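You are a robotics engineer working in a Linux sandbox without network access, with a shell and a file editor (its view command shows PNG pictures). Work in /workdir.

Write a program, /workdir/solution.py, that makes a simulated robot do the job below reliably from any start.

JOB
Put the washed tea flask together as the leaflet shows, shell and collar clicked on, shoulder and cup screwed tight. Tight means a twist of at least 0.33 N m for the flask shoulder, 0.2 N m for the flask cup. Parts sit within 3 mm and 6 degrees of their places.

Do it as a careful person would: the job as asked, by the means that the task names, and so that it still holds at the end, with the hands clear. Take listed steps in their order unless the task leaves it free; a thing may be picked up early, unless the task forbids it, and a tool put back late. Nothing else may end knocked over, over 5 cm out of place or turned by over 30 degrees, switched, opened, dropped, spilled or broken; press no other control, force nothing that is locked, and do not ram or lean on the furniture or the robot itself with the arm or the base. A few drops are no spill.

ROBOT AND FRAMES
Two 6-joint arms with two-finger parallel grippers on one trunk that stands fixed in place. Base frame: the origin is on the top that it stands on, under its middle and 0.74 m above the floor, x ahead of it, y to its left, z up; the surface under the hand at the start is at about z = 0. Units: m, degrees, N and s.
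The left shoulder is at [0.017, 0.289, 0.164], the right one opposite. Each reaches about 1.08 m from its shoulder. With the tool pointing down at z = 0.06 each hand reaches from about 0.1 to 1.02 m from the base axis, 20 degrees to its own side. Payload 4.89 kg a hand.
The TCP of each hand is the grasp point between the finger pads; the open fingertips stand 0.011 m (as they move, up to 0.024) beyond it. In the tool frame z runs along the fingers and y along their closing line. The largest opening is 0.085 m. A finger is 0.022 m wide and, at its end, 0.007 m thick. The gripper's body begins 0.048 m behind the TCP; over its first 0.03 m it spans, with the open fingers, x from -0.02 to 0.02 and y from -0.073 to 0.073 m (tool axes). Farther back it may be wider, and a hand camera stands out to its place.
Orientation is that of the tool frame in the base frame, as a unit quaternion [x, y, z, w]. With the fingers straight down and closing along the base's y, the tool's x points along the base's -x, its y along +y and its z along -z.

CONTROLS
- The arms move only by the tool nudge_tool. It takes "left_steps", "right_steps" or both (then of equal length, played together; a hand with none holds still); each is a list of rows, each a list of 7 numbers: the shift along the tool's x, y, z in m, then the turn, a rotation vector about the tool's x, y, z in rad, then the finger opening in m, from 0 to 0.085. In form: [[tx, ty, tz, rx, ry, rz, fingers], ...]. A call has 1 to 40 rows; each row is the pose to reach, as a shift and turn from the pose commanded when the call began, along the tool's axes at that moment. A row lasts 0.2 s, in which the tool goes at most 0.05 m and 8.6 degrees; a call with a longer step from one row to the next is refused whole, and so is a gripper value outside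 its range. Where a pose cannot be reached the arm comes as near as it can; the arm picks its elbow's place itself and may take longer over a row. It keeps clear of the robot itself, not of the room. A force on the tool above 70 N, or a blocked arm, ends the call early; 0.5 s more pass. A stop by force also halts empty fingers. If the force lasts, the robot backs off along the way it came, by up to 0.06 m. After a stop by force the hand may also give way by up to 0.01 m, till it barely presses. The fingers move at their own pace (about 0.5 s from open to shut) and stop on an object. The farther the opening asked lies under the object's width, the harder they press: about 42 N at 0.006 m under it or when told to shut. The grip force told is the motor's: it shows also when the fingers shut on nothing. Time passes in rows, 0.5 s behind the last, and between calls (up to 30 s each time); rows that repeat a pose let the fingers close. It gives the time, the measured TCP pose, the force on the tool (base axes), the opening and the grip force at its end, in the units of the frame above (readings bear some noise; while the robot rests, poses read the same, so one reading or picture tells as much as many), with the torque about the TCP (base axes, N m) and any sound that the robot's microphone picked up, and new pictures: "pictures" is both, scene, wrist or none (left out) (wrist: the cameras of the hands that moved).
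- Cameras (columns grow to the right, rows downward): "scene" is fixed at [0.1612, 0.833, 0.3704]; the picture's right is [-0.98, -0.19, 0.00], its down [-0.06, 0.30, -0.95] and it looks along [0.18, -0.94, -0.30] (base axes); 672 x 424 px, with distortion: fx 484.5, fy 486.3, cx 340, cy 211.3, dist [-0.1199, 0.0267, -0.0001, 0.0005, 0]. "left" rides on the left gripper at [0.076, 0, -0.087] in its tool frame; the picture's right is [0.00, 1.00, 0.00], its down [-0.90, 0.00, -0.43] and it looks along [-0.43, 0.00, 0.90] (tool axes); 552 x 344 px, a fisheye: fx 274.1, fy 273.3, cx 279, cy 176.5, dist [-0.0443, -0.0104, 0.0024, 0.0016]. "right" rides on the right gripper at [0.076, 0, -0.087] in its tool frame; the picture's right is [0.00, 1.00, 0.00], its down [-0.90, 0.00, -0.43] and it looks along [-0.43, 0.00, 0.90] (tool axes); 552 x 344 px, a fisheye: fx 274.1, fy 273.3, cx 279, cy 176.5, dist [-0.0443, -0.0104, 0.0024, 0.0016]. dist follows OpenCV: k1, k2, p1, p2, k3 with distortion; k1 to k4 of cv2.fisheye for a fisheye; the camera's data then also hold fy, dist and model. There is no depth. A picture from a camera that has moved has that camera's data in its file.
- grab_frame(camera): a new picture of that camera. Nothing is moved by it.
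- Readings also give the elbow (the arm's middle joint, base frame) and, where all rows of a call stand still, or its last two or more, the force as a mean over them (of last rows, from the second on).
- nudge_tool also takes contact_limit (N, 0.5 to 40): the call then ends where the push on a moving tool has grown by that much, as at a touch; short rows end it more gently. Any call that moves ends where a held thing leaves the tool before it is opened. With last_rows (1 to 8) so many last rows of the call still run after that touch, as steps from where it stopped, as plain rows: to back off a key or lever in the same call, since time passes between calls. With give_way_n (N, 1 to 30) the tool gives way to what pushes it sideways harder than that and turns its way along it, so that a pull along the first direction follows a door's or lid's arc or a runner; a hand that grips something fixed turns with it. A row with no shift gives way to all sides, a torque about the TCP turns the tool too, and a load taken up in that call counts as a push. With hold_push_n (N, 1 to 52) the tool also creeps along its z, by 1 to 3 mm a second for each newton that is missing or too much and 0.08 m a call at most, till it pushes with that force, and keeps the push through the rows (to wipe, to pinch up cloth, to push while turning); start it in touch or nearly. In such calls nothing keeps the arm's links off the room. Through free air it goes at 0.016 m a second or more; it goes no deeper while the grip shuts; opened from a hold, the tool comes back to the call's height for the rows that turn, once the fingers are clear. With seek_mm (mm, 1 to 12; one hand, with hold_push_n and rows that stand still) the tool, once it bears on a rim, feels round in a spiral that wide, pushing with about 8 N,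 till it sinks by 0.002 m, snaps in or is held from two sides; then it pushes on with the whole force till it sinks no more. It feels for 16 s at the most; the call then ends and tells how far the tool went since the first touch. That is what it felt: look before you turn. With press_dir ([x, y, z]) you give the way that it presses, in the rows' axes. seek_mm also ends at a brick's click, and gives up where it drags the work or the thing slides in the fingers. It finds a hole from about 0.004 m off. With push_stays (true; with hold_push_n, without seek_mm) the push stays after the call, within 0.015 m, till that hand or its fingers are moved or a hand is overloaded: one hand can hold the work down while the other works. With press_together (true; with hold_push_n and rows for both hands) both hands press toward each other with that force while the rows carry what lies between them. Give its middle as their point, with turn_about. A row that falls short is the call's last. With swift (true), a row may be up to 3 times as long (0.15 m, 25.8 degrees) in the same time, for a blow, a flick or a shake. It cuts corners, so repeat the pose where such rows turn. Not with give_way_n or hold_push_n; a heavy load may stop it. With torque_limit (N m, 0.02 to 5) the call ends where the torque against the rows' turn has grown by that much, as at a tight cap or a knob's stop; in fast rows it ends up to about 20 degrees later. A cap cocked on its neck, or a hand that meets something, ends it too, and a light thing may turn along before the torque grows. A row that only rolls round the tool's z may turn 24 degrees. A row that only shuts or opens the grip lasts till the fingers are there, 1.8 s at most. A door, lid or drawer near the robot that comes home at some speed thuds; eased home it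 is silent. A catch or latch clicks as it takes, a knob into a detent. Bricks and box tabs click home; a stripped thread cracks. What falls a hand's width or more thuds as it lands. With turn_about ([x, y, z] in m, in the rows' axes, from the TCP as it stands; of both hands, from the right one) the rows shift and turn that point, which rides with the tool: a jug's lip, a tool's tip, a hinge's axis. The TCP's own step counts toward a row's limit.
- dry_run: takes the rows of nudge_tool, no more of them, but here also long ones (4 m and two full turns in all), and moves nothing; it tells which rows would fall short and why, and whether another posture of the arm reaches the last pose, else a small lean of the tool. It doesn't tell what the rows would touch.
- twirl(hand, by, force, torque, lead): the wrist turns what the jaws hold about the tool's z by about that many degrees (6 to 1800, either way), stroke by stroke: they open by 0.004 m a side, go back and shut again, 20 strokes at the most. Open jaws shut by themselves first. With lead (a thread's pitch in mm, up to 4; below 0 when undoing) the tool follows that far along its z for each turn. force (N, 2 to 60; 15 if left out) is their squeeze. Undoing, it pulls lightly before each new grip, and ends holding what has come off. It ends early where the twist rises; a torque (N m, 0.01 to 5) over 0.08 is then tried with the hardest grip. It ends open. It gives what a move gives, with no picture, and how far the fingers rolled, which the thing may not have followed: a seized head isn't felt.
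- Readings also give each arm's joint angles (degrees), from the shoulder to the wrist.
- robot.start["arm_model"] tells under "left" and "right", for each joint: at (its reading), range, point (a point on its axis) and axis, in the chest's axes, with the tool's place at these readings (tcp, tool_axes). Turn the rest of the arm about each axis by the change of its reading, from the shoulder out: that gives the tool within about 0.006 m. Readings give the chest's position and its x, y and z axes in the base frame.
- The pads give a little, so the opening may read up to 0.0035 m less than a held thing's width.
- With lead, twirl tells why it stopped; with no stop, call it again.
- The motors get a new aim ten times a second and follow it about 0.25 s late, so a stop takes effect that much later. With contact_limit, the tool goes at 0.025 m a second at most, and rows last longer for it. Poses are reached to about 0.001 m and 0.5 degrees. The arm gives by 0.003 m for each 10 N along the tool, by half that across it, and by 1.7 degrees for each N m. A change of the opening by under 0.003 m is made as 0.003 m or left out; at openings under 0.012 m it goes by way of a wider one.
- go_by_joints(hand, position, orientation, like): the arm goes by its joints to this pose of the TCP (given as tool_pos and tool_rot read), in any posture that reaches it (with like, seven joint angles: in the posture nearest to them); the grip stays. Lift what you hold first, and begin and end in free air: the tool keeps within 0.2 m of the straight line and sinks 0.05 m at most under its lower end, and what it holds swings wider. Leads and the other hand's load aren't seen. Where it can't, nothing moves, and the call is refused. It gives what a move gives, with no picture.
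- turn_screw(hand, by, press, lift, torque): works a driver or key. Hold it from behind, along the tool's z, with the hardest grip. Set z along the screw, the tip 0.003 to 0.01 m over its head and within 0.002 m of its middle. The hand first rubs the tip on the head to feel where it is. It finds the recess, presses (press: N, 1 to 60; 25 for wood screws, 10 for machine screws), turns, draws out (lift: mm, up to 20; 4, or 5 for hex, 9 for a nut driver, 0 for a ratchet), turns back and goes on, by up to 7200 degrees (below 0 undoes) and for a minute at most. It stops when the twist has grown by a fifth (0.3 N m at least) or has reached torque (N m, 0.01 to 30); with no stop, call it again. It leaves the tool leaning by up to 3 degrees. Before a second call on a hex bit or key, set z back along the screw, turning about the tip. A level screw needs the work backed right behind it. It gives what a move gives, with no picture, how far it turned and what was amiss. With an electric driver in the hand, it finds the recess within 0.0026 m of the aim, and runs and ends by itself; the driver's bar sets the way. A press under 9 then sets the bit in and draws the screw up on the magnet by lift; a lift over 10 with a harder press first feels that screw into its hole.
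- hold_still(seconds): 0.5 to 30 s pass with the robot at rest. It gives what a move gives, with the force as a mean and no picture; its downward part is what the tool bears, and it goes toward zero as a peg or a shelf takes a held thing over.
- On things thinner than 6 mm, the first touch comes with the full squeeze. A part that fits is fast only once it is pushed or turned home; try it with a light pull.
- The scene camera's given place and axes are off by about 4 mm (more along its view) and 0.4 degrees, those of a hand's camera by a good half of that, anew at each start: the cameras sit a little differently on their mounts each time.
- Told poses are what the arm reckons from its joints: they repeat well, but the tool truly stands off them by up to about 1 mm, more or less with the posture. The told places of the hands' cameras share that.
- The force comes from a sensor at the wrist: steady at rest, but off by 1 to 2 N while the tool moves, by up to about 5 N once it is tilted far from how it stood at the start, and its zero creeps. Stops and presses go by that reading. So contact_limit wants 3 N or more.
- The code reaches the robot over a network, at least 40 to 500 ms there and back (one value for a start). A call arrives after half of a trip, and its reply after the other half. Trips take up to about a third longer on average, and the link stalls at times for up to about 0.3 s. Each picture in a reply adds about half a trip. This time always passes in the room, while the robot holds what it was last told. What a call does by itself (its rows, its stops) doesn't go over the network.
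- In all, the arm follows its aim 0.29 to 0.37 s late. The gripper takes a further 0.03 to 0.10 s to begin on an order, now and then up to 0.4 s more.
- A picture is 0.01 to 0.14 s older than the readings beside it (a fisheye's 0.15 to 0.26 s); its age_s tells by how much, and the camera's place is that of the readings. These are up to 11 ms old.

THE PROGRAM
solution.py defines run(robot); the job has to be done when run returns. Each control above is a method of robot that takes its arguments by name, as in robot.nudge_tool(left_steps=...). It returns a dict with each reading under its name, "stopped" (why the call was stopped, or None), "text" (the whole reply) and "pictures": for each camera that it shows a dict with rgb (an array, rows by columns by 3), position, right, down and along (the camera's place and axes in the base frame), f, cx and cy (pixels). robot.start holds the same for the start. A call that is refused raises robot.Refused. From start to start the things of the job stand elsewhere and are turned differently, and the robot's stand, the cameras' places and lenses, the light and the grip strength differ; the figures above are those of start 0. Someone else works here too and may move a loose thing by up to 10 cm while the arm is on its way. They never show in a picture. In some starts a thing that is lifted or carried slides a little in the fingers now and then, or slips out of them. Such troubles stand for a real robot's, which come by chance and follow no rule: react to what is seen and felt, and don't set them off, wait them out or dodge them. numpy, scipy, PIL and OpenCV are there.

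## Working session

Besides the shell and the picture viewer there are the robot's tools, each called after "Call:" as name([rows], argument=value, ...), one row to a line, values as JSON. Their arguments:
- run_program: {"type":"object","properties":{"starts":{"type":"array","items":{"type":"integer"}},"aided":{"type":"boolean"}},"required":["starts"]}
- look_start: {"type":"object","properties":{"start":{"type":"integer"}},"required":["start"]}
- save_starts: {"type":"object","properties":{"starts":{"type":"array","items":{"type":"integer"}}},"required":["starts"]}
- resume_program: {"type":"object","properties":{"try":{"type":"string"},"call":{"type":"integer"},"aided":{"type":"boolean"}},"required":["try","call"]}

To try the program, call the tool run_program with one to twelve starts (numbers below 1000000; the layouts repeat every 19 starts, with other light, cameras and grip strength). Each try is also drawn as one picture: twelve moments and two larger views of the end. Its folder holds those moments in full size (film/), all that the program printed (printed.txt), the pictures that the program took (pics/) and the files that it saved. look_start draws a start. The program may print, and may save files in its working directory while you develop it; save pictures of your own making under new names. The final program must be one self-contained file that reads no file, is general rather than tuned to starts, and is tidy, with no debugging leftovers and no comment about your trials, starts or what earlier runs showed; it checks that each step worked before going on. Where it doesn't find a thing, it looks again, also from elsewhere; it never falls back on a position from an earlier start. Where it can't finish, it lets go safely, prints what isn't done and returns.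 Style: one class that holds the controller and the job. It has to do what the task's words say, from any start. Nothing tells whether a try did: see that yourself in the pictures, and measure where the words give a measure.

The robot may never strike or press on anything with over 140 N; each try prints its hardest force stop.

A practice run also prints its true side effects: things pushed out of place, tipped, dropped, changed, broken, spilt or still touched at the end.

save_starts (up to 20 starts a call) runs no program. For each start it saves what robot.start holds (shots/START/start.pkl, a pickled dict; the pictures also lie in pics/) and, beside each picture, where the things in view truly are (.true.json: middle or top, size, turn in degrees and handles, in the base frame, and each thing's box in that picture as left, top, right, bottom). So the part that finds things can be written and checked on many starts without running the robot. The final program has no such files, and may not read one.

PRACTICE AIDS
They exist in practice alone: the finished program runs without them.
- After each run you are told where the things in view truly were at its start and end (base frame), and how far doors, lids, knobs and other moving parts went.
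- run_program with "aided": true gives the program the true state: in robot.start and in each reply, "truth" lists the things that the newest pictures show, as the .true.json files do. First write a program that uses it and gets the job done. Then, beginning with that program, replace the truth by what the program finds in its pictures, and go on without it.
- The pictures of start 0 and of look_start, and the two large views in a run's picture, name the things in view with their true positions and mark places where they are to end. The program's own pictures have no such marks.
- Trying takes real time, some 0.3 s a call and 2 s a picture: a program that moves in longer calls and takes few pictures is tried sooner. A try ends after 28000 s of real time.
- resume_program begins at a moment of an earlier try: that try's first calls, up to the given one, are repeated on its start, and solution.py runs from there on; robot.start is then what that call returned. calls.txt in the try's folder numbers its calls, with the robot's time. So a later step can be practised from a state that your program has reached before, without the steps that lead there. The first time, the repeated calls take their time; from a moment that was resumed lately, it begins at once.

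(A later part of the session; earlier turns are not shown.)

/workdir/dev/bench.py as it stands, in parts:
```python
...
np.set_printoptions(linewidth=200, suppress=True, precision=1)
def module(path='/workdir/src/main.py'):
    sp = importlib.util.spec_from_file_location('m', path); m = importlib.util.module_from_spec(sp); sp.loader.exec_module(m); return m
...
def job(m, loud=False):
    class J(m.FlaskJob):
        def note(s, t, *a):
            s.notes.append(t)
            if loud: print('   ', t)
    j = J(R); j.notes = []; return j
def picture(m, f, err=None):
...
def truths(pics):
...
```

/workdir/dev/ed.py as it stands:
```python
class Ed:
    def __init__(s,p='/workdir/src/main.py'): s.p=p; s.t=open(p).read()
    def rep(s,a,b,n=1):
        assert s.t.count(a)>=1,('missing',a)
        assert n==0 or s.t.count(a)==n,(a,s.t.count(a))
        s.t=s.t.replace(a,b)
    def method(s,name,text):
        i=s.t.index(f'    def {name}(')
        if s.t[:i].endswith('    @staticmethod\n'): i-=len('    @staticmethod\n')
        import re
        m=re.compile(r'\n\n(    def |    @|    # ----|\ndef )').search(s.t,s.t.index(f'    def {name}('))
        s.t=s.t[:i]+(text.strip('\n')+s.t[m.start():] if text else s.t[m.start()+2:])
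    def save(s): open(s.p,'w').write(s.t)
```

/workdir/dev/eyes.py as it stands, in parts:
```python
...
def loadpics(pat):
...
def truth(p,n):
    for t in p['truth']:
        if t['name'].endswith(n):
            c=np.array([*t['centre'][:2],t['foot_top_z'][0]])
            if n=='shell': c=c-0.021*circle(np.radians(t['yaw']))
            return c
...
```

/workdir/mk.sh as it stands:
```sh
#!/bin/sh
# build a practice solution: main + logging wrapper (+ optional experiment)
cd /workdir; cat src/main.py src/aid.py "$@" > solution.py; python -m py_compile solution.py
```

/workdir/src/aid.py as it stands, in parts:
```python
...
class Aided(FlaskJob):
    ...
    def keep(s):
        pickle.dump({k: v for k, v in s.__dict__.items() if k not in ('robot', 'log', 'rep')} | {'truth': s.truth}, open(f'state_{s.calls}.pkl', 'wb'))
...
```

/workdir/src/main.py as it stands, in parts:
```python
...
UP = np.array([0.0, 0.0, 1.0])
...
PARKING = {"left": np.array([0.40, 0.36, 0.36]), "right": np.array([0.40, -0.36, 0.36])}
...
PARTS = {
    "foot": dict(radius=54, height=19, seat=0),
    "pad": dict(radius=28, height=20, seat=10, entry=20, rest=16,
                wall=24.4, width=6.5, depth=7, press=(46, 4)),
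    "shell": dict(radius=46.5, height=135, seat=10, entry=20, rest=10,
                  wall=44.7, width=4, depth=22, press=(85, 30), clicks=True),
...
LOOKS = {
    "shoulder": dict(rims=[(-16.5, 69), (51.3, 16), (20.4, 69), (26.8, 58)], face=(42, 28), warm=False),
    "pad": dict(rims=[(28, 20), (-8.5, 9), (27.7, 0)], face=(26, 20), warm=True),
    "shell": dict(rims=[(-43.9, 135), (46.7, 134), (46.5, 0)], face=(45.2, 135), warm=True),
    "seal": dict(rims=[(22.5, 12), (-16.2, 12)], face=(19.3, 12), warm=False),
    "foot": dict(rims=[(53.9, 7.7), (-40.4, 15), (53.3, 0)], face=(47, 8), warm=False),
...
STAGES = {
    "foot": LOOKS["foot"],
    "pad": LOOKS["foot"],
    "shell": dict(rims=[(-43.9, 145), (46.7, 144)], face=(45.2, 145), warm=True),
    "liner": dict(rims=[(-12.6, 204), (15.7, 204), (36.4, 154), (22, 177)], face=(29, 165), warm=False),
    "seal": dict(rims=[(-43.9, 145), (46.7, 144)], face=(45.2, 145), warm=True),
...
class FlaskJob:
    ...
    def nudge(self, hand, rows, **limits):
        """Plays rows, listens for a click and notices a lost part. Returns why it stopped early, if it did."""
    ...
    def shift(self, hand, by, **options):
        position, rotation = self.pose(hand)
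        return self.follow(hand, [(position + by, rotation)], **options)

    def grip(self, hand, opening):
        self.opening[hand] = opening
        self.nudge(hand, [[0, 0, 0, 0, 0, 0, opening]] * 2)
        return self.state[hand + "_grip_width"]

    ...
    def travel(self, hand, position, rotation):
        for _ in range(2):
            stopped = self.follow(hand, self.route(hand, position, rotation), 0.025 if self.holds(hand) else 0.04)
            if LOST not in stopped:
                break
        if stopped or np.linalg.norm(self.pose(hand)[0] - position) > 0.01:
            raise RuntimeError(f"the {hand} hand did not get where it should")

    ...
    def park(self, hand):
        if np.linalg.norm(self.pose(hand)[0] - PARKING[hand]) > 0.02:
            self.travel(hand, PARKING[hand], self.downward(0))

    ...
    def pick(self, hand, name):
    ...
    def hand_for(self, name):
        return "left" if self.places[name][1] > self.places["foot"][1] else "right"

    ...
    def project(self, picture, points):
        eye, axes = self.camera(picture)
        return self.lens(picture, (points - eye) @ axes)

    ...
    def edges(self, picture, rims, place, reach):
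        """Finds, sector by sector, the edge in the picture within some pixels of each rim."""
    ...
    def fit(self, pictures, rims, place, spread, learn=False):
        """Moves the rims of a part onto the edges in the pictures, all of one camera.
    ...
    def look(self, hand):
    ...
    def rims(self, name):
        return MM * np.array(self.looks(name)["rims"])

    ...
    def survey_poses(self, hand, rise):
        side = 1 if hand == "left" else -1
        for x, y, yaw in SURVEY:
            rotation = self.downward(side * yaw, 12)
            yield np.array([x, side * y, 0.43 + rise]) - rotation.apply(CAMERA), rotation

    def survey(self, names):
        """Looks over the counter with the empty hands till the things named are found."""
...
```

View /workdir/view/m.png

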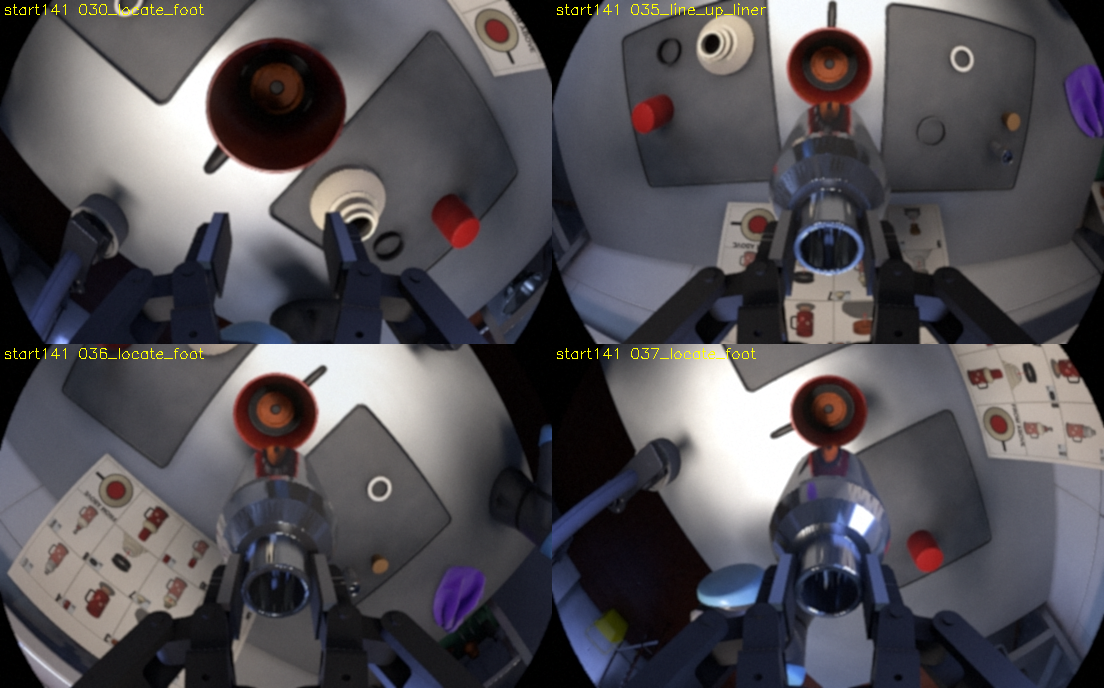

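```bash
cd /workdir; cat > dev/blur.py <<'E'
import sys; sys.path.insert(0,'dev')
from eyes import *
def width(p):
    g=cv2.cvtColor(p['rgb'],cv2.COLOR_RGB2GRAY).astype(np.float32)[20:200,100:450]
    def gr(s):
        b=cv2.GaussianBlur(g,(0,0),s); return np.hypot(cv2.Sobel(b,-1,1,0),cv2.Sobel(b,-1,0,1))
    a,b=gr(0.5),gr(1.5); m=(b>np.percentile(b,99.3))&(a>=cv2.dilate(a,np.ones((3,3)))*0.9)
    r=np.median(a[m]/b[m])
    noise=np.median(np.abs(g-cv2.medianBlur(g,3)))
    return np.sqrt(max((2.25-0.25*r*r)/(r*r-1)-0.6,0)), g.mean(), np.std((g-cv2.GaussianBlur(g,(0,0),1.5))[b<np.percentile(b,40)])
out=[]
for d in sys.argv[1:]:
    for n in ('cork','shoulder'):
        ps=loadpics(d+f'/shot*_locate_{n}.pkl')[:2]
        if ps: out.append((*np.mean([width(p) for p in ps],0),d[-3:],ps[0]['cam']))
for o in sorted(out): print('%.2f bright %.0f noise %.1f %s %s'%o,end=' | ')
E
python dev/blur.py runs/046* runs/049* runs/040*; cat dev/bench2.py
```

```text
0.10 bright 69 noise 1.7 152 left | 0.33 bright 66 noise 1.4 156 left | 0.35 bright 83 noise 2.1 130 left | 0.49 bright 75 noise 1.4 161 left | 0.52 bright 74 noise 0.9 154 left | 0.52 bright 96 noise 1.4 155 right | 0.54 bright 81 noise 1.4 131 left | 0.64 bright 84 noise 0.9 160 left | 0.65 bright 83 noise 1.0 159 left | 0.68 bright 94 noise 1.0 126 right | 0.72 bright 72 noise 0.9 128 left | 0.72 bright 70 noise 0.9 128 left | 0.72 bright 93 noise 1.2 134 right | 0.74 bright 105 noise 1.0 151 right | 0.76 bright 71 noise 0.7 137 left | 0.77 bright 77 noise 1.1 138 left | 0.78 bright 87 noise 1.1 152 right | 0.79 bright 112 noise 1.2 128 right | 0.79 bright 117 noise 1.2 128 right | 0.80 bright 110 noise 1.3 137 right | 0.84 bright 110 noise 1.1 138 right | 0.84 bright 69 noise 0.7 133 left | 0.84 bright 67 noise 1.1 151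 left | 0.84 bright 87 noise 2.2 129 right | 0.85 bright 89 noise 1.8 132 right | 0.86 bright 125 noise 1.8 161 right | 0.86 bright 67 noise 1.2 157 left | 0.88 bright 113 noise 1.4 159 right | 0.91 bright 113 noise 1.7 156 right | 0.92 bright 82 noise 1.8 136 right | 0.92 bright 73 noise 1.7 132 left | 0.94 bright 102 noise 1.0 131 right | 0.95 bright 103 noise 1.5 141 right | 0.97 bright 73 noise 0.8 129 left | 0.98 bright 78 noise 1.0 153 left | 0.98 bright 91 noise 1.4 130 right | 0.99 bright 105 noise 1.8 158 right | 1.00 bright 118 noise 1.3 160 right | 1.00 bright 108 noise 1.0 155 left | 1.03 bright 81 noise 1.1 135 left | 1.08 bright 76 noise 1.0 141 left | 1.09 bright 102 noise 1.6 154 right | 1.11 bright 116 noise 1.4 135 right | 1.12 bright 71 noise 1.5 134 left | 1.17 bright 100 noise 1.4 157 right | 1.19 bright 110 noise 1.1 153 right | 1.25 bright 86 noise 0.9 133 right | 1.28 bright 98 noise 1.1 126 left | 1.32 bright 88 noise 0.7 136 left | 1.37 bright 81 noise 1.1 158 left | # replay single-picture checks and in-hand fits with the present code
import sys; sys.path.insert(0,'dev')
from bench import *
m = module(sys.argv[1])
def take(f):
    p = picture(m, f); j = job(m); j.mounts[p['hand']] = p['mount']; j.doubts[p['hand']] = p['doubt']; j.built = p['built']; j.places = dict(p['places']); return j, p
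res = {}
for f in sorted(glob.glob('runs/0[234][7830]_*/shot_*_pick_*.pkl')):
    j, p = take(f); n = f.split('_')[-1][:-4]
    o = j.offset(p, n); sup = float(j.notes[-1].split()[-1])
    j.places[n] = j.places[n] + [0.006, 0.003, 0]; j.offset(p, n); 
    res.setdefault(n, []).append((min(o, 0.099) * 1e3, sup, min(j.offset(p, n), 0.099) * 1e3))
for n, v in res.items():
    v = np.array(v); print(n, len(v), 'offset', np.sort(v[:,0])[-4:], 'support', np.round(np.sort(v[:,1])[:4]*100), 'moved 6.7: least', np.sort(v[:,2])[:4])
```

```bash
cd /workdir; cat dev/bench.py | head -40; cat > dev/res.py <<'E'
import sys; sys.path.insert(0,'dev')
from bench import *
m = module('src/main.py')
def take(f):
    p = picture(m, f); j = job(m); j.mounts[p['hand']] = p['mount']; j.doubts[p['hand']] = p['doubt']; j.built = p['built']; j.places = dict(p['places']); return j, p
name=sys.argv[1]
for pat in sys.argv[2:]:
  for f in sorted(glob.glob(pat)):
    j,p=take(f); rims=j.rims(name)
    s,place=j.fit([p],rims,j.places[name],m.LEVEL)
    pts,nor,off,w=j.edges(p,rims,place,1.5)
    c=j.project(p,place+np.c_[0*pts[:,:2],pts[:,2]-place[2]]); sg=np.sign(((j.project(p,pts)-c)*nor).sum(1))
    r=np.linalg.norm((pts-place)[:,:2],axis=1); out=[]
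    for R,z in rims:
        k=(abs(r-abs(R))<1e-5)&(abs(pts[:,2]-place[2]-z)<1e-5)
        if k.any(): g=k&(w>0.2); out.append(f"r{R*1e3:.0f}: n{k.sum()} w{w[k].mean():.2f} off{np.median((off*sg)[g]) if g.any() else 0:+.2f}±{np.std((off*sg)[g]) if g.any() else 0:.2f}")
    print(f.split('/')[1][-3:],f'{s:.2f}',' | '.join(out))
E
python dev/res.py foot 'runs/049*/shot*line_up_liner.pkl' 2>&1 | awk 'NR%2==1 || /^141/' | head -30
```

```text
import sys, os, glob, pickle, importlib.util, time
import numpy as np, cv2
from scipy.spatial.transform import Rotation
cv2.setNumThreads(1)
np.set_printoptions(linewidth=200, suppress=True, precision=1)
def module(path='/workdir/src/main.py'):
    sp = importlib.util.spec_from_file_location('m', path); m = importlib.util.module_from_spec(sp); sp.loader.exec_module(m); return m
class R: start = {}
def job(m, loud=False):
    class J(m.FlaskJob):
        def note(s, t, *a):
            s.notes.append(t)
            if loud: print('   ', t)
    j = J(R); j.notes = []; return j
def picture(m, f, err=None):
    d = pickle.load(open(f, 'rb')); d['rgb'] = cv2.imdecode(d['rgb'], 1); d['file'] = f
    axes = Rotation.from_matrix(np.stack([d['right'], d['down'], d['along']], 1)).as_matrix()
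    p, r = np.array(d['pos']), Rotation.from_quat(d['rot'])
    pos = p + r.apply(m.CAMERA)
    if err is not None:
        e = err[d['cam']]; pos = pos + axes @ e[:3]; axes = axes @ Rotation.from_rotvec(e[3:]).as_matrix()
    d.update(hand=d['cam'], tool=(p, r), opening=d['w'], position=pos, axes=axes, image=cv2.GaussianBlur(d['rgb'].astype(np.float32), (0, 0), 0.6), load=d.get('load'))
    return d
def truths(pics):
    T = {}
    for p in pics:
        for t in p['truth']:
            n = t['name'].split()[-1]
            if 'foot_top_z' not in t: continue
            c = np.array([*t['centre'][:2], t['foot_top_z'][0]])
            if n == 'shell': c[:2] -= 0.021 * np.array([np.cos(np.radians(t['yaw'])), np.sin(np.radians(t['yaw']))])
            T[n] = c
    return T
def surveys():
    seen = {}
    for d in sorted(glob.glob('/workdir/runs/*/')):
        fs = sorted(glob.glob(d + 'shot_0*_survey_.pkl'))[:12]
        if len(fs) == 12 and '012' in fs[-1].split('/')[-1]: seen[d.split('start')[1][:-1]] = fs
    return seen
141 0.23 r-44: n19 w0.68 off+1.50±0.54 | r47: n19 w0.98 off-0.42±0.43
141 0.47 r-44: n10 w0.79 off-0.05±0.14 | r47: n11 w0.84 off+0.60±0.70
151 0.90 r-44: n19 w0.99 off+0.05±0.12 | r47: n19 w0.99 off+0.05±0.18
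152 0.83 r-44: n19 w0.94 off+0.01±0.18 | r47: n19 w0.99 off+0.04±0.14
153 0.89 r-44: n19 w0.99 off+0.03±0.09 | r47: n19 w0.99 off-0.02±0.08
154 0.82 r-44: n19 w0.88 off+0.04±0.24 | r47: n19 w0.99 off-0.05±0.13
155 0.68 r-44: n19 w0.57 off+0.07±0.14 | r47: n19 w0.98 off-0.18±0.16
156 0.87 r-44: n19 w0.99 off+0.06±0.18 | r47: n19 w0.99 off-0.01±0.13
157 0.56 r-44: n19 w0.41 off+0.16±0.57 | r47: n19 w0.98 off-0.18±0.17
158 0.73 r-44: n19 w0.83 off+0.16±0.26 | r47: n19 w0.98 off-0.16±0.30
159 0.85 r-44: n19 w0.94 off+0.13±0.14 | r47: n19 w0.99 off-0.04±0.16
160 0.75 r-44: n19 w0.78 off+0.03±0.19 | r47: n19 w0.99 off-0.09±0.22
161 0.87 r-44: n19 w0.94 off+0.04±0.12 | r47: n19 w0.99 off-0.00±0.13
```

```bash
cd /workdir; cat > dev/res2.py <<'E'
import sys; sys.path.insert(0,'dev')
from bench import *
m = module('src/main.py')
def take(f):
    p = picture(m, f); j = job(m); j.mounts[p['hand']] = p['mount']; j.doubts[p['hand']] = p['doubt']; j.built = p['built']; j.places = dict(p['places']); return j, p
fs=[f for f in sorted(glob.glob('runs/04[069]*/shot*line_up_liner.pkl')+glob.glob('runs/04[069]*/shot*locate_foot.pkl'))]
data=[]
for f in fs:
    j,p=take(f)
    if j.built[-1]=='shell' and (p['load'] is None or np.linalg.norm((p['load'][0]-j.places['foot'])[:2])>0.02): data.append((f,j,p))
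for rims in ([(-43.9, 145), (46.7, 144)],[(-43.9, 145), (46.7, 144),(-28,30)],[(46.7, 144),(-28,30)]):
    m.STAGES['shell']['rims']=rims
    for held in (0,1):
        R=[]
        for f,j,p in data:
            if bool(p['load'])!=held: continue
            T=truths([p])['shell']
            s,pl=j.fit([p],j.rims('foot'),j.places['foot'],m.LEVEL)
            s2=max(j.fit([p],j.rims('foot'),j.places['foot']+d,m.LEVEL)[0] for d in ([0.02,0,0],[0,0.03,0]))
            R.append((s,np.linalg.norm(pl-j.places['foot'])*1e3,s2))
        R=np.array(R); print(rims,held,len(R),'sup',np.round(np.sort(R[:,0])[:5]*100),'off',np.sort(R[:,1])[-5:],round(np.median(R[:,1]),2),'false',np.round(np.sort(R[:,2])[-3:]*100))
E
python dev/res2.py
```

```text
[(-43.9, 145), (46.7, 144)] 0 54 sup [62. 67. 70. 70. 71.] off [1.  1.3 1.4 1.6 2. ] 0.58 false [20. 21. 23.]
[(-43.9, 145), (46.7, 144)] 1 28 sup [23. 31. 33. 35. 44.] off [0.4 0.4 0.5 0.5 0.9] 0.26 false [20. 20. 21.]
[(-43.9, 145), (46.7, 144), (-28, 30)] 0 54 sup [54. 59. 60. 61. 61.] off [1.1 1.4 1.4 1.7 2. ] 0.6 false [18. 19. 20.]
[(-43.9, 145), (46.7, 144), (-28, 30)] 1 28 sup [46. 48. 48. 48. 50.] off [0.6 0.7 0.7 0.9 1.2] 0.29 false [22. 24. 28.]
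[(46.7, 144), (-28, 30)] 0 54 sup [39. 47. 51. 55. 56.] off [1.1 1.5 1.6 1.7 2.2] 0.65 false [21. 22. 25.]
[(46.7, 144), (-28, 30)] 1 28 sup [55. 59. 59. 60. 60.] off [0.7 0.7 0.7 0.8 1.1] 0.36 false [26. 29. 34.]
```

```bash
cd /workdir; python - <<'E'
import sys; sys.path.insert(0,'dev')
from ed import Ed
e=Ed()
e.rep('''"shell": dict(rims=[(-43.9, 145), (46.7, 144)], face''','''"shell": dict(rims=[(-43.9, 145), (46.7, 144), (-28, 30)], face''')
e.save()
E
python dev/res.py cup 'runs/046_start13[1-3]/shot*_pick_cup.pkl' 'runs/046_start133/shot*_locate_cup.pkl' 'runs/049_start15[2-7]/shot*_pick_cup.pkl' ; echo; python dev/res.py liner 'runs/046_start13[1-8]/shot*_pick_liner.pkl' 'runs/049_start157/shot*_pick_liner.pkl'; echo;  python dev/res.py foot 'runs/049_start1[56][13]/shot*_line_up_collar.pkl'  'runs/046_start13[35]/shot*_line_up_collar.pkl'; echo; python dev/res.py strainer 'runs/049_start15[4-8]/shot*_pick_strainer.pkl'
```

```text
131 0.36 r28: n15 w0.73 off+0.20±0.32 | r26: n24 w0.64 off+0.60±0.38 | r30: n15 w0.58 off+0.06±0.35
132 0.39 r28: n14 w0.74 off+0.24±0.36 | r26: n24 w0.56 off+0.16±0.50 | r30: n14 w0.59 off+0.29±0.46
133 0.29 r28: n14 w0.73 off+0.15±0.34 | r26: n24 w0.50 off+0.98±0.45 | r30: n14 w0.59 off+0.07±0.34
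133 0.46 r28: n24 w0.90 off+0.10±0.34 | r26: n24 w0.59 off+0.86±0.93
133 0.54 r28: n24 w0.93 off+0.33±0.56 | r26: n24 w0.90 off+0.12±0.68
133 0.62 r28: n24 w0.97 off+0.35±0.28 | r26: n24 w0.71 off-0.06±0.59
133 0.55 r28: n24 w0.98 off+0.16±0.32 | r26: n24 w0.62 off-0.09±0.96
152 0.39 r28: n14 w0.81 off+0.17±0.38 | r26: n24 w0.66 off+0.52±0.42 | r30: n14 w0.64 off+0.13±0.35
153 0.32 r28: n15 w0.63 off+0.51±0.49 | r26: n24 w0.57 off+0.28±0.61 | r30: n14 w0.53 off+0.28±0.22
154 0.46 r28: n14 w0.77 off+0.42±0.28 | r26: n24 w0.79 off+0.27±0.48 | r30: n14 w0.63 off+0.03±0.50
155 0.61 r28: n15 w0.83 off+0.18±0.20 | r26: n24 w0.77 off+0.28±0.66 | r30: n14 w0.69 off-0.00±0.25
156 0.44 r28: n15 w0.80 off+0.26±0.24 | r26: n24 w0.69 off+0.30±0.54 | r30: n14 w0.64 off+0.11±0.37
157 0.34 r28: n14 w0.80 off+0.18±0.41 | r26: n24 w0.56 off+0.61±0.58 | r30: n14 w0.68 off-0.04±0.47

131 0.30 r-13: n24 w0.97 off+0.65±0.50 | r16: n24 w0.95 off-0.59±0.79 | r36: n19 w0.66 off+0.29±0.58 | r22: n16 w0.85 off+0.03±0.64
132 0.45 r-13: n24 w0.98 off+0.63±0.68 | r16: n24 w0.93 off-0.14±0.77 | r36: n18 w0.88 off+0.09±0.55 | r22: n16 w0.84 off+0.08±0.40
133 0.45 r-13: n24 w0.96 off+0.58±0.57 | r16: n24 w0.94 off+0.01±0.84 | r36: n19 w0.76 off+0.03±0.54 | r22: n16 w0.81 off-0.05±0.67
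134 0.43 r-13: n24 w0.95 off+0.65±0.61 | r16: n24 w0.98 off-0.35±0.67 | r36: n19 w0.80 off+0.07±0.63 | r22: n16 w0.87 off-0.07±0.58
135 0.38 r-13: n24 w0.98 off+0.72±0.43 | r16: n24 w0.97 off-0.50±0.63 | r36: n19 w0.56 off+0.75±0.81 | r22: n16 w0.93 off+0.02±0.55
136 0.54 r-13: n24 w0.96 off+0.44±0.48 | r16: n24 w0.98 off-0.17±0.68 | r36: n19 w0.71 off+0.21±0.65 | r22: n16 w0.82 off-0.06±0.57
136 0.43 r-13: n24 w0.97 off+0.61±0.33 | r16: n24 w0.98 off-0.46±0.55 | r36: n19 w0.75 off+0.50±0.79 | r22: n16 w0.86 off-0.08±0.62
137 0.46 r-13: n24 w0.96 off+0.53±0.57 | r16: n24 w0.97 off-0.44±0.61 | r36: n19 w0.82 off+0.34±0.68 | r22: n16 w0.92 off-0.23±0.56
138 0.35 r-13: n24 w0.99 off+0.72±0.64 | r16: n24 w0.98 off-0.58±0.60 | r36: n19 w0.66 off+0.32±0.54 | r22: n16 w0.83 off-0.22±0.52
157 0.34 r-13: n24 w0.96 off+0.66±0.56 | r16: n24 w0.93 off-0.47±0.57 | r36: n19 w0.56 off+0.27±0.80 | r22: n16 w0.81 off+0.01±0.76

151 0.44 r51: n24 w0.74 off+0.03±0.23 | r-16: n24 w0.99 off+0.80±0.44 | r27: n24 w0.56 off-0.24±0.68
151 0.72 r51: n13 w0.83 off+0.01±0.20 | r27: n7 w0.93 off+0.06±0.14
153 0.33 r51: n24 w0.54 off+0.05±0.24 | r-16: n24 w0.99 off+0.53±0.29 | r27: n24 w0.29 off-0.39±0.81
153 0.29 r51: n11 w0.47 off-0.16±0.30
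161 0.32 r51: n24 w0.78 off-0.19±0.28 | r-16: n24 w0.99 off+0.74±0.11 | r27: n24 w0.56 off-0.38±0.53
161 0.69 r51: n13 w0.78 off+0.06±0.20 | r27: n7 w0.92 off-0.07±0.21
133 0.37 r51: n24 w0.63 off+0.06±0.17 | r-16: n24 w0.99 off+0.55±0.26 | r27: n24 w0.39 off-0.30±0.64
133 0.45 r51: n11 w0.71 off+0.02±0.33
135 0.37 r51: n24 w0.68 off-0.01±0.29 | r-16: n24 w0.99 off+0.57±0.32 | r27: n24 w0.31 off-0.38±0.61
135 0.74 r51: n15 w0.95 off+0.05±0.25 | r27: n9 w0.88 off+0.09±0.31

154 0.34 r16: n24 w0.99 off+0.79±0.50 | r-13: n24 w0.99 off+0.70±0.63
155 0.70 r16: n24 w0.99 off+0.24±0.30 | r-13: n24 w0.99 off+0.01±0.49
156 0.78 r16: n24 w0.99 off+0.07±0.24 | r-13: n24 w0.99 off+0.30±0.28
157 0.68 r16: n24 w0.98 off+0.18±0.32 | r-13: n24 w0.98 off-0.17±0.53
158 0.76 r16: n24 w0.99 off+0.10±0.40 | r-13: n24 w0.99 off-0.07±0.29
```

```bash
cd /workdir; cat > dev/res3.py <<'E'
import sys,re,collections; sys.path.insert(0,'dev')
from bench import *
m = module(sys.argv[1])
def take(f):
    p = picture(m, f); j = job(m); j.mounts[p['hand']] = p['mount']; j.doubts[p['hand']] = p['doubt']; j.built = p['built']; j.places = dict(p['places']); return j, p
D=collections.defaultdict(lambda: collections.defaultdict(list))
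rng=np.random.default_rng(0)
for f in sorted(glob.glob('runs/04[69]*/shot*.pkl')):
    mm=re.search(r'shot_\d+_(pick|locate|line_up)_(\w+)\.pkl',f)
    if not mm: continue
    ctx,name=mm.groups()
    j,p=take(f)
    if ctx=='line_up':
        if p['load'] is None or np.linalg.norm((p['load'][0]-j.places['foot'])[:2])<0.02: continue
        name='foot'
    if name not in j.places or name!='foot' and name in j.built: continue
    rims=j.rims(name); place=j.places[name]
    if name!='foot':
        T=truths([p]).get(name)
        if T is None or np.linalg.norm(T-place)>0.005: continue
    for _ in range(2 if ctx=='locate' else 1): s,place=j.fit([p],rims,place,m.LEVEL)
    k=D[(name if name!='foot' else 'foot@'+j.built[-1]),ctx]
    k['sup'].append(s)
    if ctx!='locate':
        d=rng.normal(size=2); d*=rng.uniform(0.02,0.08)/np.linalg.norm(d)
        k['false'].append(j.fit([p],rims,place+[*d,0],m.LEVEL)[0])
    pts,nor,off,w=j.edges(p,rims,place,1.5)
    rad=(pts-place)*[1,1,0]; r=np.linalg.norm(rad,axis=1)
    per=((j.project(p,pts+1e-4*rad/r[:,None])-j.project(p,pts))*nor).sum(1)*10
    for R,z in rims:
        g=(abs(r-abs(R))<1e-5)&(abs(pts[:,2]-place[2]-z)<1e-5)&(w>0.3)
        if g.sum()>4: k[R,z].append(np.median((off/per)[g]))
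for key in sorted(D):
    k=D[key]
    print(f"{key[0]:13s} {key[1]:7s} sup {np.round(np.sort(k['sup'])[:3]*100).astype(int)} med {np.median(k['sup']):.2f} false {np.round(np.sort(k['false'])[-2:]*100).astype(int)}",' '.join(f"r{q[0]*1e3:.1f}:{np.median(v):+.2f}" for q,v in k.items() if isinstance(q,tuple)))
E
time python dev/res3.py src/main.py
```

```text
collar        locate  sup [41 47 50] med 0.66 false [] r-23.5:-0.02 r26.0:+0.15 r-21.4:+0.04
collar        pick    sup [59 61 62] med 0.69 false [11 16] r-23.5:+0.04 r26.0:+0.03 r24.8:+0.02 r-21.4:-0.14
cork          locate  sup [63 68 69] med 0.80 false [] r16.4:+0.01
cork          pick    sup [65 70 71] med 0.80 false [ 8 10] r16.4:+0.07
cup           locate  sup [38 41 44] med 0.60 false [] r27.7:+0.13 r26.0:+0.01
cup           pick    sup [29 32 34] med 0.45 false [11 11] r27.7:+0.12 r26.0:+0.17 r30.1:+0.05
foot@collar   line_up sup [50 53 53] med 0.60 false [17 19] r51.3:-0.01 r26.0:-0.17 r-16.3:+0.46
foot@collar   locate  sup [37 45 53] med 0.62 false [] r51.3:-0.09 r26.0:-0.12 r-16.3:+0.43
foot@cork     line_up sup [54 55 56] med 0.68 false [16 18] r51.3:-0.03 r26.0:-0.15 r16.4:-0.01
foot@cork     locate  sup [40 52 56] med 0.68 false [] r51.3:-0.12 r26.0:-0.15 r16.4:-0.04
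foot@foot     line_up sup [58 62 63] med 0.78 false [17 19] r53.9:+0.12 r-40.4:-0.32
foot@foot     locate  sup [62 65 66] med 0.72 false [] r53.9:+0.02 r-40.4:-0.31
foot@liner    line_up sup [42 44 48] med 0.53 false [20 22] r-12.6:+0.02 r15.7:+0.16 r36.4:+0.07 r22.0:+0.12
foot@liner    locate  sup [42 44 46] med 0.58 false [] r-12.6:+0.01 r15.7:+0.21 r36.4:+0.09 r22.0:-0.03
foot@pad      line_up sup [46 57 57] med 0.68 false [26 28] r53.9:-0.02 r-40.4:-0.30
foot@pad      locate  sup [63 65 66] med 0.74 false [] r53.9:+0.10 r-40.4:-0.26
foot@seal     line_up sup [78 81 84] med 0.85 false [18 30] r-43.9:+0.01 r46.7:+0.01
foot@seal     locate  sup [56 59 61] med 0.85 false [] r-43.9:+0.14 r46.7:+0.06
foot@shell    line_up sup [48 48 55] med 0.75 false [21 25] r-43.9:+0.10 r46.7:-0.09 r-28.0:-0.35
foot@shell    locate  sup [46 50 59] med 0.75 false [] r-43.9:+0.15 r46.7:+0.10 r-28.0:-0.13
foot@shoulder line_up sup [32 33 37] med 0.44 false [15 18] r51.3:-0.01 r-16.3:+0.43 r26.8:-0.16
foot@shoulder locate  sup [21 41 42] med 0.49 false [] r51.3:-0.10 r-16.3:+0.46 r26.8:+0.01
foot@strainer line_up sup [43 49 50] med 0.61 false [19 21] r51.3:-0.01 r26.0:-0.14 r-13.1:-0.04 r15.8:+0.23
foot@strainer locate  sup [46 50 53] med 0.65 false [] r51.3:-0.06 r26.0:-0.13 r-13.1:+0.01 r15.8:-0.01
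liner         locate  sup [27 28 29] med 0.52 false [] r-12.6:-0.15 r15.7:+0.03 r36.4:-0.03 r22.0:-0.09
liner         pick    sup [30 34 35] med 0.43 false [22 28] r-12.6:+0.36 r15.7:-0.20 r36.4:+0.11 r22.0:-0.06
pad           locate  sup [71 75 77] med 0.85 false [] r28.0:-0.05 r-8.5:-0.01
pad           pick    sup [76 77 80] med 0.84 false [13 13] r28.0:-0.02 r-8.5:-0.01 r27.7:+0.10
seal          locate  sup [83 86 86] med 0.91 false [] r22.5:-0.00 r-16.2:+0.03
seal          pick    sup [78 79 79] med 0.86 false [10 28] r22.5:-0.01 r-16.2:+0.07
shell         locate  sup [55 56 57] med 0.75 false [] r-43.9:+0.13 r46.7:+0.08
shell         pick    sup [39 45 47] med 0.57 false [17 19] r-43.9:+0.03 r46.7:+0.11 r46.5:+0.28
shoulder      locate  sup [55 56 57] med 0.63 false [] r-16.5:+0.16 r51.3:+0.00 r20.4:-0.23 r26.8:+0.08
shoulder      pick    sup [51 54 57] med 0.62 false [13 14] r-16.5:+0.31 r51.3:+0.03 r20.4:+0.21 r26.8:+0.13
strainer      locate  sup [39 41 44] med 0.64 false [] r15.8:-0.04 r-13.1:+0.09
strainer      pick    sup [34 62 68] med 0.74 false [16 21] r15.8:+0.09 r-13.1:+0.03
real	0m35.324s
user	0m34.956s
sys	0m0.331s
```

```bash
cd /workdir; python - <<'E'
import sys; sys.path.insert(0,'dev')
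from ed import Ed
e=Ed()
e.rep('(-16.3, 204)','(-16.7, 204)',2)
e.rep('(-16.5, 69)','(-16.7, 69)')
e.rep('(-40.4, 15)','(-40.1, 15)')
e.rep('(27.7, 66.5), (26, 69)','(27.8, 66.5), (26.1, 69)')
e.rep('(27.7, 244.5), (26, 247)','(27.8, 244.5), (26.1, 247)')
e.rep('(26, 209)','(25.9, 209)',3)
e.rep('(-12.6, 185)','(-12.7, 185)')
e.rep('(-12.6, 204)','(-12.7, 204)')
e.rep('if support > 0.27 else np.inf','if support > 0.22 else np.inf')
e.save()
E
python dev/res3.py src/main.py | grep -E "cup|collar|shoulder|liner|foot@foot|foot@pad|strainer"
```

```text
collar        locate  sup [41 47 50] med 0.66 false [] r-23.5:-0.02 r26.0:+0.15 r-21.4:+0.04
collar        pick    sup [59 61 62] med 0.69 false [11 16] r-23.5:+0.04 r26.0:+0.03 r24.8:+0.02 r-21.4:-0.14
cup           locate  sup [39 42 42] med 0.59 false [] r27.8:+0.05 r26.1:-0.05
cup           pick    sup [33 36 39] med 0.52 false [10 10] r27.8:+0.07 r26.1:+0.13 r30.1:+0.13
foot@collar   line_up sup [75 76 77] med 0.82 false [16 18] r51.3:-0.03 r25.9:-0.07 r-16.7:+0.05
foot@collar   locate  sup [65 66 68] med 0.81 false [] r51.3:-0.09 r25.9:-0.02 r-16.7:+0.09
foot@foot     line_up sup [85 88 88] med 0.89 false [14 15] r53.9:+0.12 r-40.1:-0.02
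foot@foot     locate  sup [68 69 74] med 0.89 false [] r53.9:+0.03 r-40.1:-0.02
foot@liner    line_up sup [41 43 46] med 0.53 false [21 22] r-12.7:-0.07 r15.7:+0.12 r36.4:+0.08 r22.0:+0.12
foot@liner    locate  sup [38 42 43] med 0.57 false [] r-12.7:-0.07 r15.7:+0.18 r36.4:+0.07 r22.0:-0.04
foot@pad      line_up sup [44 58 60] med 0.77 false [26 33] r53.9:-0.04 r-40.1:-0.15
foot@pad      locate  sup [65 70 72] med 0.89 false [] r53.9:+0.10 r-40.1:+0.03
foot@shoulder line_up sup [47 51 57] med 0.63 false [16 17] r51.3:-0.05 r-16.7:+0.09 r26.8:-0.23
foot@shoulder locate  sup [16 51 56] med 0.70 false [] r51.3:-0.09 r-16.7:+0.12 r26.8:+0.01
foot@strainer line_up sup [47 55 55] med 0.65 false [18 23] r51.3:-0.02 r25.9:-0.05 r-13.1:-0.04 r15.8:+0.21
foot@strainer locate  sup [47 48 54] med 0.67 false [] r51.3:-0.05 r25.9:-0.05 r-13.1:+0.03 r15.8:-0.01
liner         locate  sup [27 29 31] med 0.48 false [] r-12.7:-0.23 r15.7:+0.03 r36.4:-0.04 r22.0:-0.08
liner         pick    sup [36 38 40] med 0.47 false [19 28] r-12.7:+0.26 r15.7:-0.22 r36.4:+0.15 r22.0:-0.05
shoulder      locate  sup [56 56 56] med 0.64 false [] r-16.7:-0.04 r51.3:+0.01 r20.4:-0.23 r26.8:+0.08
shoulder      pick    sup [58 64 64] med 0.71 false [14 14] r-16.7:+0.07 r51.3:+0.06 r20.4:+0.14 r26.8:+0.16
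strainer      locate  sup [39 41 44] med 0.64 false [] r15.8:-0.04 r-13.1:+0.09
strainer      pick    sup [34 62 68] med 0.74 false [16 21] r15.8:+0.09 r-13.1:+0.03
```

```bash
cd /workdir; cat > dev/x3.py <<'E'

# let each part fall from carrying height and see how it lands
class Drop(Aided):
    def run(s):
        for hand in PARKING:
            s.shift(hand, max(0.36 - s.pose(hand)[0][2], 0.001) * UP)
        s.survey(list(LOOKS))
        rng = np.random.default_rng(int(1e4 * s.places['foot'][0]))
        out = []
        for name in ('cork', 'strainer', 'seal', 'pad', 'collar', 'cup', 'shoulder', 'liner', 'shell'):
            try:
                hand = s.hand = s.hand_for(name)
                s.park("right" if hand == "left" else "left")
                s.pick(hand, name)
                h = rng.uniform(0.06, 0.2)
                p, r = s.pose(hand); w = s.held['width']; s.held = None
                n = int(h / 0.025)
                rows = s.rows(hand, [(p + 0.025 * (i + 1) * UP, r) for i in range(n + 3)])
                for row in rows[n - 1:]: row[6] = w + 0.006
                s.opening[hand] = w + 0.006
                s.nudge(hand, rows)
                s.grip(hand, 0.085 if 'wall' not in PARTS[name] else 0.02)
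                s.look(hand); s.park(hand); s.look(hand)
                t = s.truth[name]
                out.append(f"{name} h{h:.2f} {t['centre']} tilt {t['tilt']}")
            except RuntimeError as e:
                out.append(f"{name} {e}")
                s.held = None; s.grip(hand, 0.085); s.park(hand)
        s.note('landed ' + '; '.join(out)); s.keep()
        for hand in PARKING:
            for pose in s.survey_poses(hand, 0):
                s.travel(hand, *pose); s.look(hand)
            s.park(hand)
        s.keep()
    def note(s, text, loud=False):
        if s.log is None: s.log = open('log.txt', 'w')
        s.log.write(f"[{s.state['time_s']}] {text}\n"); s.log.flush()
def run(robot):
    Drop(robot).run()
E
./mk.sh dev/x3.py
```

```text
(no output)
```

Call:
run_program(starts=[2,5,8,12,14], aided=true)

```text
start 2: the program ran to its end; ended at 435 s after 260 calls; force stops 0; side effects: none; picture: runs/050_start2/film.png
truly, at the start (base frame, m): flask foot middle [0.35, 0.068, 0.01], turned -95.0 degrees; liner pad middle [0.371, 0.197, 0.014], turned 92.0 degrees; flask liner middle [0.495, 0.21, 0.097], turned 96.0 degrees; neck seal middle [0.489, 0.326, 0.01], turned 78.0 degrees; tea strainer middle [0.301, 0.421, 0.035], turned -77.0 degrees; flask cork middle [0.378, 0.372, 0.02], turned 7.0 degrees; flask shell middle [0.43, -0.122, 0.072], turned -1.0 degrees; flask shoulder middle [0.293, -0.09, 0.039], turned -91.0 degrees; pouring collar middle [0.277, -0.205, 0.012], turned -91.0 degrees; flask cup middle [0.424, -0.304, 0.039], turned -169.0 degrees; tea flask leaflet middle [0.691, 0.063, 0.133], turned -88.0 degrees; grey draining tray middle [0.4, 0.315, 0.007], turned -90.0 degrees; grey draining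 tray middle [0.377, -0.176, 0.006], turned -91.0 degrees
truly, at the end (base frame, m): flask foot middle [0.35, 0.068, 0.01], turned -95.0 degrees; liner pad middle [0.37, 0.212, 0.014], turned 92.0 degrees; flask liner middle [0.494, 0.211, 0.097], turned 97.0 degrees; neck seal middle [0.503, 0.336, 0.01], turned 75.0 degrees; tea strainer middle [0.3, 0.421, 0.035], turned -83.0 degrees; flask cork middle [0.38, 0.371, 0.02], turned 8.0 degrees; flask shell middle [0.42, -0.131, 0.072], turned -1.0 degrees; flask shoulder middle [0.294, -0.09, 0.039], turned -91.0 degrees; pouring collar middle [0.275, -0.205, 0.012], turned -92.0 degrees; flask cup middle [0.448, -0.191, 0.039], turned 167.0 degrees; grey draining tray middle [0.4, 0.315, 0.007], turned -90.0 degrees; grey draining tray middle [0.377, -0.176, 0.006], turned -91.0 degrees

start 5: the program ran to its end; ended at 399 s after 263 calls; force stops 0; side effects: none; picture: runs/050_start5/film.png
truly, at the start (base frame, m): flask foot middle [0.371, 0.005, 0.01], turned -110.0 degrees; liner pad middle [0.344, 0.129, 0.014], turned -19.0 degrees; flask liner middle [0.514, 0.124, 0.097], turned -58.0 degrees; neck seal middle [0.365, 0.263, 0.01], turned 24.0 degrees; tea strainer middle [0.479, 0.278, 0.035], turned -45.0 degrees; flask cork middle [0.417, 0.379, 0.02], turned 39.0 degrees; flask shell middle [0.442, -0.2, 0.072], turned -56.0 degrees; flask shoulder middle [0.277, -0.159, 0.039], turned -92.0 degrees; pouring collar middle [0.257, -0.273, 0.012], turned -92.0 degrees; flask cup middle [0.384, -0.353, 0.039], turned 104.0 degrees; grey draining tray middle [0.359, -0.248, 0.006], turned -92.0 degrees; grey draining tray middle [0.392, 0.254, 0.007], turned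 -90.0 degrees; tea flask leaflet middle [0.68, -0.008, 0.133], turned -89.0 degrees
truly, at the end (base frame, m): flask foot middle [0.371, 0.005, 0.01], turned -110.0 degrees; liner pad middle [0.342, 0.142, 0.014], turned -20.0 degrees; flask liner middle [0.517, 0.123, 0.097], turned -56.0 degrees; neck seal middle [0.363, 0.249, 0.01], turned 13.0 degrees; tea strainer middle [0.478, 0.276, 0.035], turned -50.0 degrees; flask cork middle [0.419, 0.378, 0.02], turned 41.0 degrees; flask shell middle [0.447, -0.201, 0.072], turned -53.0 degrees; flask shoulder middle [0.279, -0.159, 0.039], turned -96.0 degrees; pouring collar middle [0.256, -0.273, 0.012], turned -100.0 degrees; flask cup middle [0.381, -0.352, 0.039], turned 101.0 degrees; grey draining tray middle [0.392, 0.254, 0.007], turned -90.0 degrees; grey draining tray middle [0.359, -0.248, 0.006], turned -92.0 degrees

start 8: the program ran to its end; ended at 392 s after 263 calls; force stops 0; side effects: none; picture: runs/050_start8/film.png
truly, at the start (base frame, m): flask foot middle [0.34, -0.083, 0.01], turned -88.0 degrees; liner pad middle [0.314, 0.036, 0.014], turned 25.0 degrees; flask liner middle [0.415, 0.13, 0.097], turned 125.0 degrees; neck seal middle [0.314, 0.139, 0.01], turned 81.0 degrees; tea strainer middle [0.472, 0.234, 0.035], turned 158.0 degrees; flask cork middle [0.412, 0.257, 0.02], turned -106.0 degrees; flask shell middle [0.432, -0.276, 0.072], turned -87.0 degrees; flask shoulder middle [0.295, -0.253, 0.039], turned -87.0 degrees; pouring collar middle [0.287, -0.368, 0.012], turned -87.0 degrees; flask cup middle [0.396, -0.402, 0.039], turned -49.0 degrees; grey draining tray middle [0.4, 0.165, 0.007], turned -90.0 degrees; tea flask leaflet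 middle [0.693, -0.077, 0.133], turned -91.0 degrees; grey draining tray middle [0.385, -0.332, 0.006], turned -87.0 degrees
truly, at the end (base frame, m): flask foot middle [0.34, -0.083, 0.01], turned -88.0 degrees; liner pad middle [0.314, 0.049, 0.014], turned 25.0 degrees; flask liner middle [0.415, 0.131, 0.097], turned 124.0 degrees; neck seal middle [0.309, 0.147, 0.01], turned 80.0 degrees; tea strainer middle [0.474, 0.235, 0.035], turned 147.0 degrees; flask cork middle [0.411, 0.257, 0.02], turned -103.0 degrees; flask shell middle [0.436, -0.278, 0.072], turned -80.0 degrees; flask shoulder middle [0.297, -0.247, 0.039], turned -87.0 degrees; pouring collar middle [0.291, -0.371, 0.012], turned -95.0 degrees; flask cup middle [0.396, -0.402, 0.039], turned -48.0 degrees; grey draining tray middle [0.385, -0.332, 0.006], turned -87.0 degrees; grey draining tray middle [0.4, 0.165, 0.007], turned -90.0 degrees; purple towel middle [0.345, 0.588, 0.015], its own corners [[0.396, 0.549, 0.001], [0.368, 0.641, 0.001], [0.264, 0.679, 0.002], [0.306, 0.432, 0.012]], 44% lying open

start 12: the program ran to its end; ended at 397 s after 263 calls; force stops 0; side effects: none; picture: runs/050_start12/film.png
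truly, at the start (base frame, m): flask foot middle [0.36, -0.072, 0.01], turned -95.0 degrees; liner pad middle [0.289, 0.057, 0.014], turned -135.0 degrees; flask liner middle [0.504, -0.072, 0.093], turned -170.0 degrees; neck seal middle [0.342, 0.15, 0.01], turned -90.0 degrees; tea strainer middle [0.357, 0.24, 0.035], turned 35.0 degrees; flask cork middle [0.288, 0.24, 0.02], turned 149.0 degrees; flask shell middle [0.424, -0.287, 0.072], turned -98.0 degrees; flask shoulder middle [0.295, -0.238, 0.039], turned -98.0 degrees; pouring collar middle [0.264, -0.351, 0.012], turned -98.0 degrees; flask cup middle [0.38, -0.45, 0.039], turned 63.0 degrees; tea flask leaflet middle [0.685, -0.08, 0.133], turned -90.0 degrees; grey draining tray middle [0.4, 0.165, 0.007], turned -90.0 degrees; grey draining tray middle [0.368, -0.334, 0.006], turned -98.0 degrees
truly, at the end (base frame, m): flask foot middle [0.36, -0.072, 0.01], turned -95.0 degrees; liner pad middle [0.289, 0.051, 0.014], turned -135.0 degrees; flask liner middle [0.581, -0.08, 0.072], turned -162.0 degrees; neck seal middle [0.343, 0.145, 0.01], turned -90.0 degrees; tea strainer middle [0.325, 0.271, 0.018], turned 69.0 degrees; flask cork middle [0.286, 0.239, 0.02], turned 162.0 degrees; flask shell middle [0.426, -0.291, 0.072], turned -96.0 degrees; flask shoulder middle [0.286, -0.239, 0.039], turned -98.0 degrees; pouring collar middle [0.263, -0.35, 0.012], turned -94.0 degrees; flask cup middle [0.382, -0.451, 0.039], turned 59.0 degrees; grey draining tray middle [0.368, -0.334, 0.006], turned -98.0 degrees; grey draining tray middle [0.4, 0.165, 0.007], turned -90.0 degrees; purple towel middle [0.345, 0.588, 0.015], its own corners [[0.396, 0.549, 0.001], [0.367, 0.641, 0.001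], [0.263, 0.679, 0.002], [0.306, 0.433, 0.012]], 44% lying open

start 14: the program ran to its end; ended at 381 s after 247 calls; force stops 0; side effects: teaflask seal is still touched; picture: runs/050_start14/film.png
truly, at the start (base frame, m): flask foot middle [0.345, 0.063, 0.01], turned -64.0 degrees; liner pad middle [0.296, 0.223, 0.014], turned 47.0 degrees; flask liner middle [0.481, 0.196, 0.097], turned 163.0 degrees; neck seal middle [0.386, 0.331, 0.01], turned 66.0 degrees; tea strainer middle [0.439, 0.416, 0.035], turned -172.0 degrees; flask cork middle [0.302, 0.453, 0.02], turned -85.0 degrees; flask shell middle [0.406, -0.138, 0.072], turned 110.0 degrees; flask shoulder middle [0.27, -0.115, 0.039], turned -95.0 degrees; pouring collar middle [0.246, -0.228, 0.012], turned -95.0 degrees; flask cup middle [0.436, -0.293, 0.039], turned -95.0 degrees; tea flask leaflet middle [0.684, 0.068, 0.133], turned -91.0 degrees; grey draining tray middle [0.348, -0.207, 0.006], turned -95.0 degrees; grey draining tray middle [0.4, 0.315, 0.007], turned -90.0 degrees
truly, at the end (base frame, m): flask foot middle [0.345, 0.063, 0.01], turned -64.0 degrees; liner pad middle [0.296, 0.222, 0.014], turned 48.0 degrees; flask liner middle [0.479, 0.195, 0.097], turned 167.0 degrees; neck seal middle [0.401, 0.416, 0.362], turned 68.0 degrees; tea strainer middle [0.436, 0.415, 0.035], turned -164.0 degrees; flask cork middle [0.302, 0.453, 0.02], turned -87.0 degrees; flask shell middle [0.406, -0.143, 0.072], turned 111.0 degrees; flask shoulder middle [0.272, -0.114, 0.039], turned -95.0 degrees; pouring collar middle [0.188, -0.236, 0.017], turned -64.0 degrees; flask cup middle [0.39, -0.247, 0.035], turned -142.0 degrees; grey draining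 tray middle [0.4, 0.315, 0.007], turned -90.0 degrees; grey draining tray middle [0.348, -0.207, 0.006], turned -95.0 degrees
```

```bash
cd /workdir; grep -h landed runs/050*/log.txt | tr ';' '\n' | sed 's/.*landed//' | sort | cut -c1-100
```

```text
 collar h0.11 [0.188, -0.236, 0.017] tilt 168
 collar h0.13 [0.256, -0.273, 0.012] tilt 0
 collar h0.17 [0.275, -0.205, 0.012] tilt 0
 collar h0.18 [0.263, -0.35, 0.012] tilt 0
 collar h0.18 [0.291, -0.371, 0.012] tilt 0
 cork h0.11 [0.419, 0.378, 0.02] tilt 0
 cork h0.14 [0.302, 0.453, 0.02] tilt 0
 cork h0.16 [0.38, 0.371, 0.02] tilt 0
 cork h0.17 [0.411, 0.257, 0.02] tilt 0
 cork h0.19 [0.288, 0.24, 0.02] tilt 0
 cup h0.11 [0.396, -0.402, 0.039] tilt 0
 cup h0.14 [0.381, -0.352, 0.039] tilt 0
 cup h0.16 [0.39, -0.247, 0.035] tilt 95
 cup h0.17 [0.448, -0.189, 0.039] tilt 180
 cup h0.18 [0.382, -0.451, 0.039] tilt 0
 liner h0.07 [0.415, 0.131, 0.097] tilt 0
 liner h0.07 [0.581, -0.08, 0.072] tilt 53
 liner h0.12 [0.517, 0.123, 0.097] tilt 0
 liner h0.13 [0.494, 0.211, 0.097] tilt 0
 liner the fingers closed to 0.040 m, which is not the liner
 pad h0.07 [0.289, 0.051, 0.014] tilt 0
 pad h0.11 [0.342, 0.142, 0.014] tilt 0
 pad h0.13 [0.314, 0.049, 0.014] tilt 0
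 pad h0.14 [0.37, 0.212, 0.014] tilt 0
 pad the fingers closed to 0.009 m, which is not the pad
 seal h0.06 [0.343, 0.145, 0.01] tilt 0
 seal h0.09 [0.309, 0.147, 0.01] tilt 0
 seal h0.13 [0.401, 0.384, 0.337] tilt 2
 seal h0.14 [0.363, 0.249, 0.01] tilt 0
 seal h0.19 [0.503, 0.335, 0.01] tilt 0
 shell h0.07 [0.406, -0.143, 0.072] tilt 0
 shell h0.12 [0.426, -0.291, 0.072] tilt 0
 shell h0.12 [0.447, -0.201, 0.072] tilt 0
 shell h0.14 [0.436, -0.278, 0.072] tilt 0
 shell h0.20 [0.42, -0.131, 0.072] tilt 0
 shoulder h0.09 [0.294, -0.09, 0.039] tilt 0
 shoulder h0.10 [0.297, -0.247, 0.039] tilt 0
 shoulder h0.13 [0.272, -0.114, 0.039] tilt 0
 shoulder h0.17 [0.286, -0.239, 0.039] tilt 0
 shoulder h0.20 [0.279, -0.159, 0.039] tilt 0
 strainer h0.10 [0.436, 0.415, 0.035] tilt 0
 strainer h0.12 [0.478, 0.276, 0.035] tilt 0
 strainer h0.16 [0.325, 0.271, 0.018] tilt 85
 strainer h0.18 [0.474, 0.235, 0.035] tilt 0
 strainer h0.19 [0.3, 0.421, 0.035] tilt 0
```

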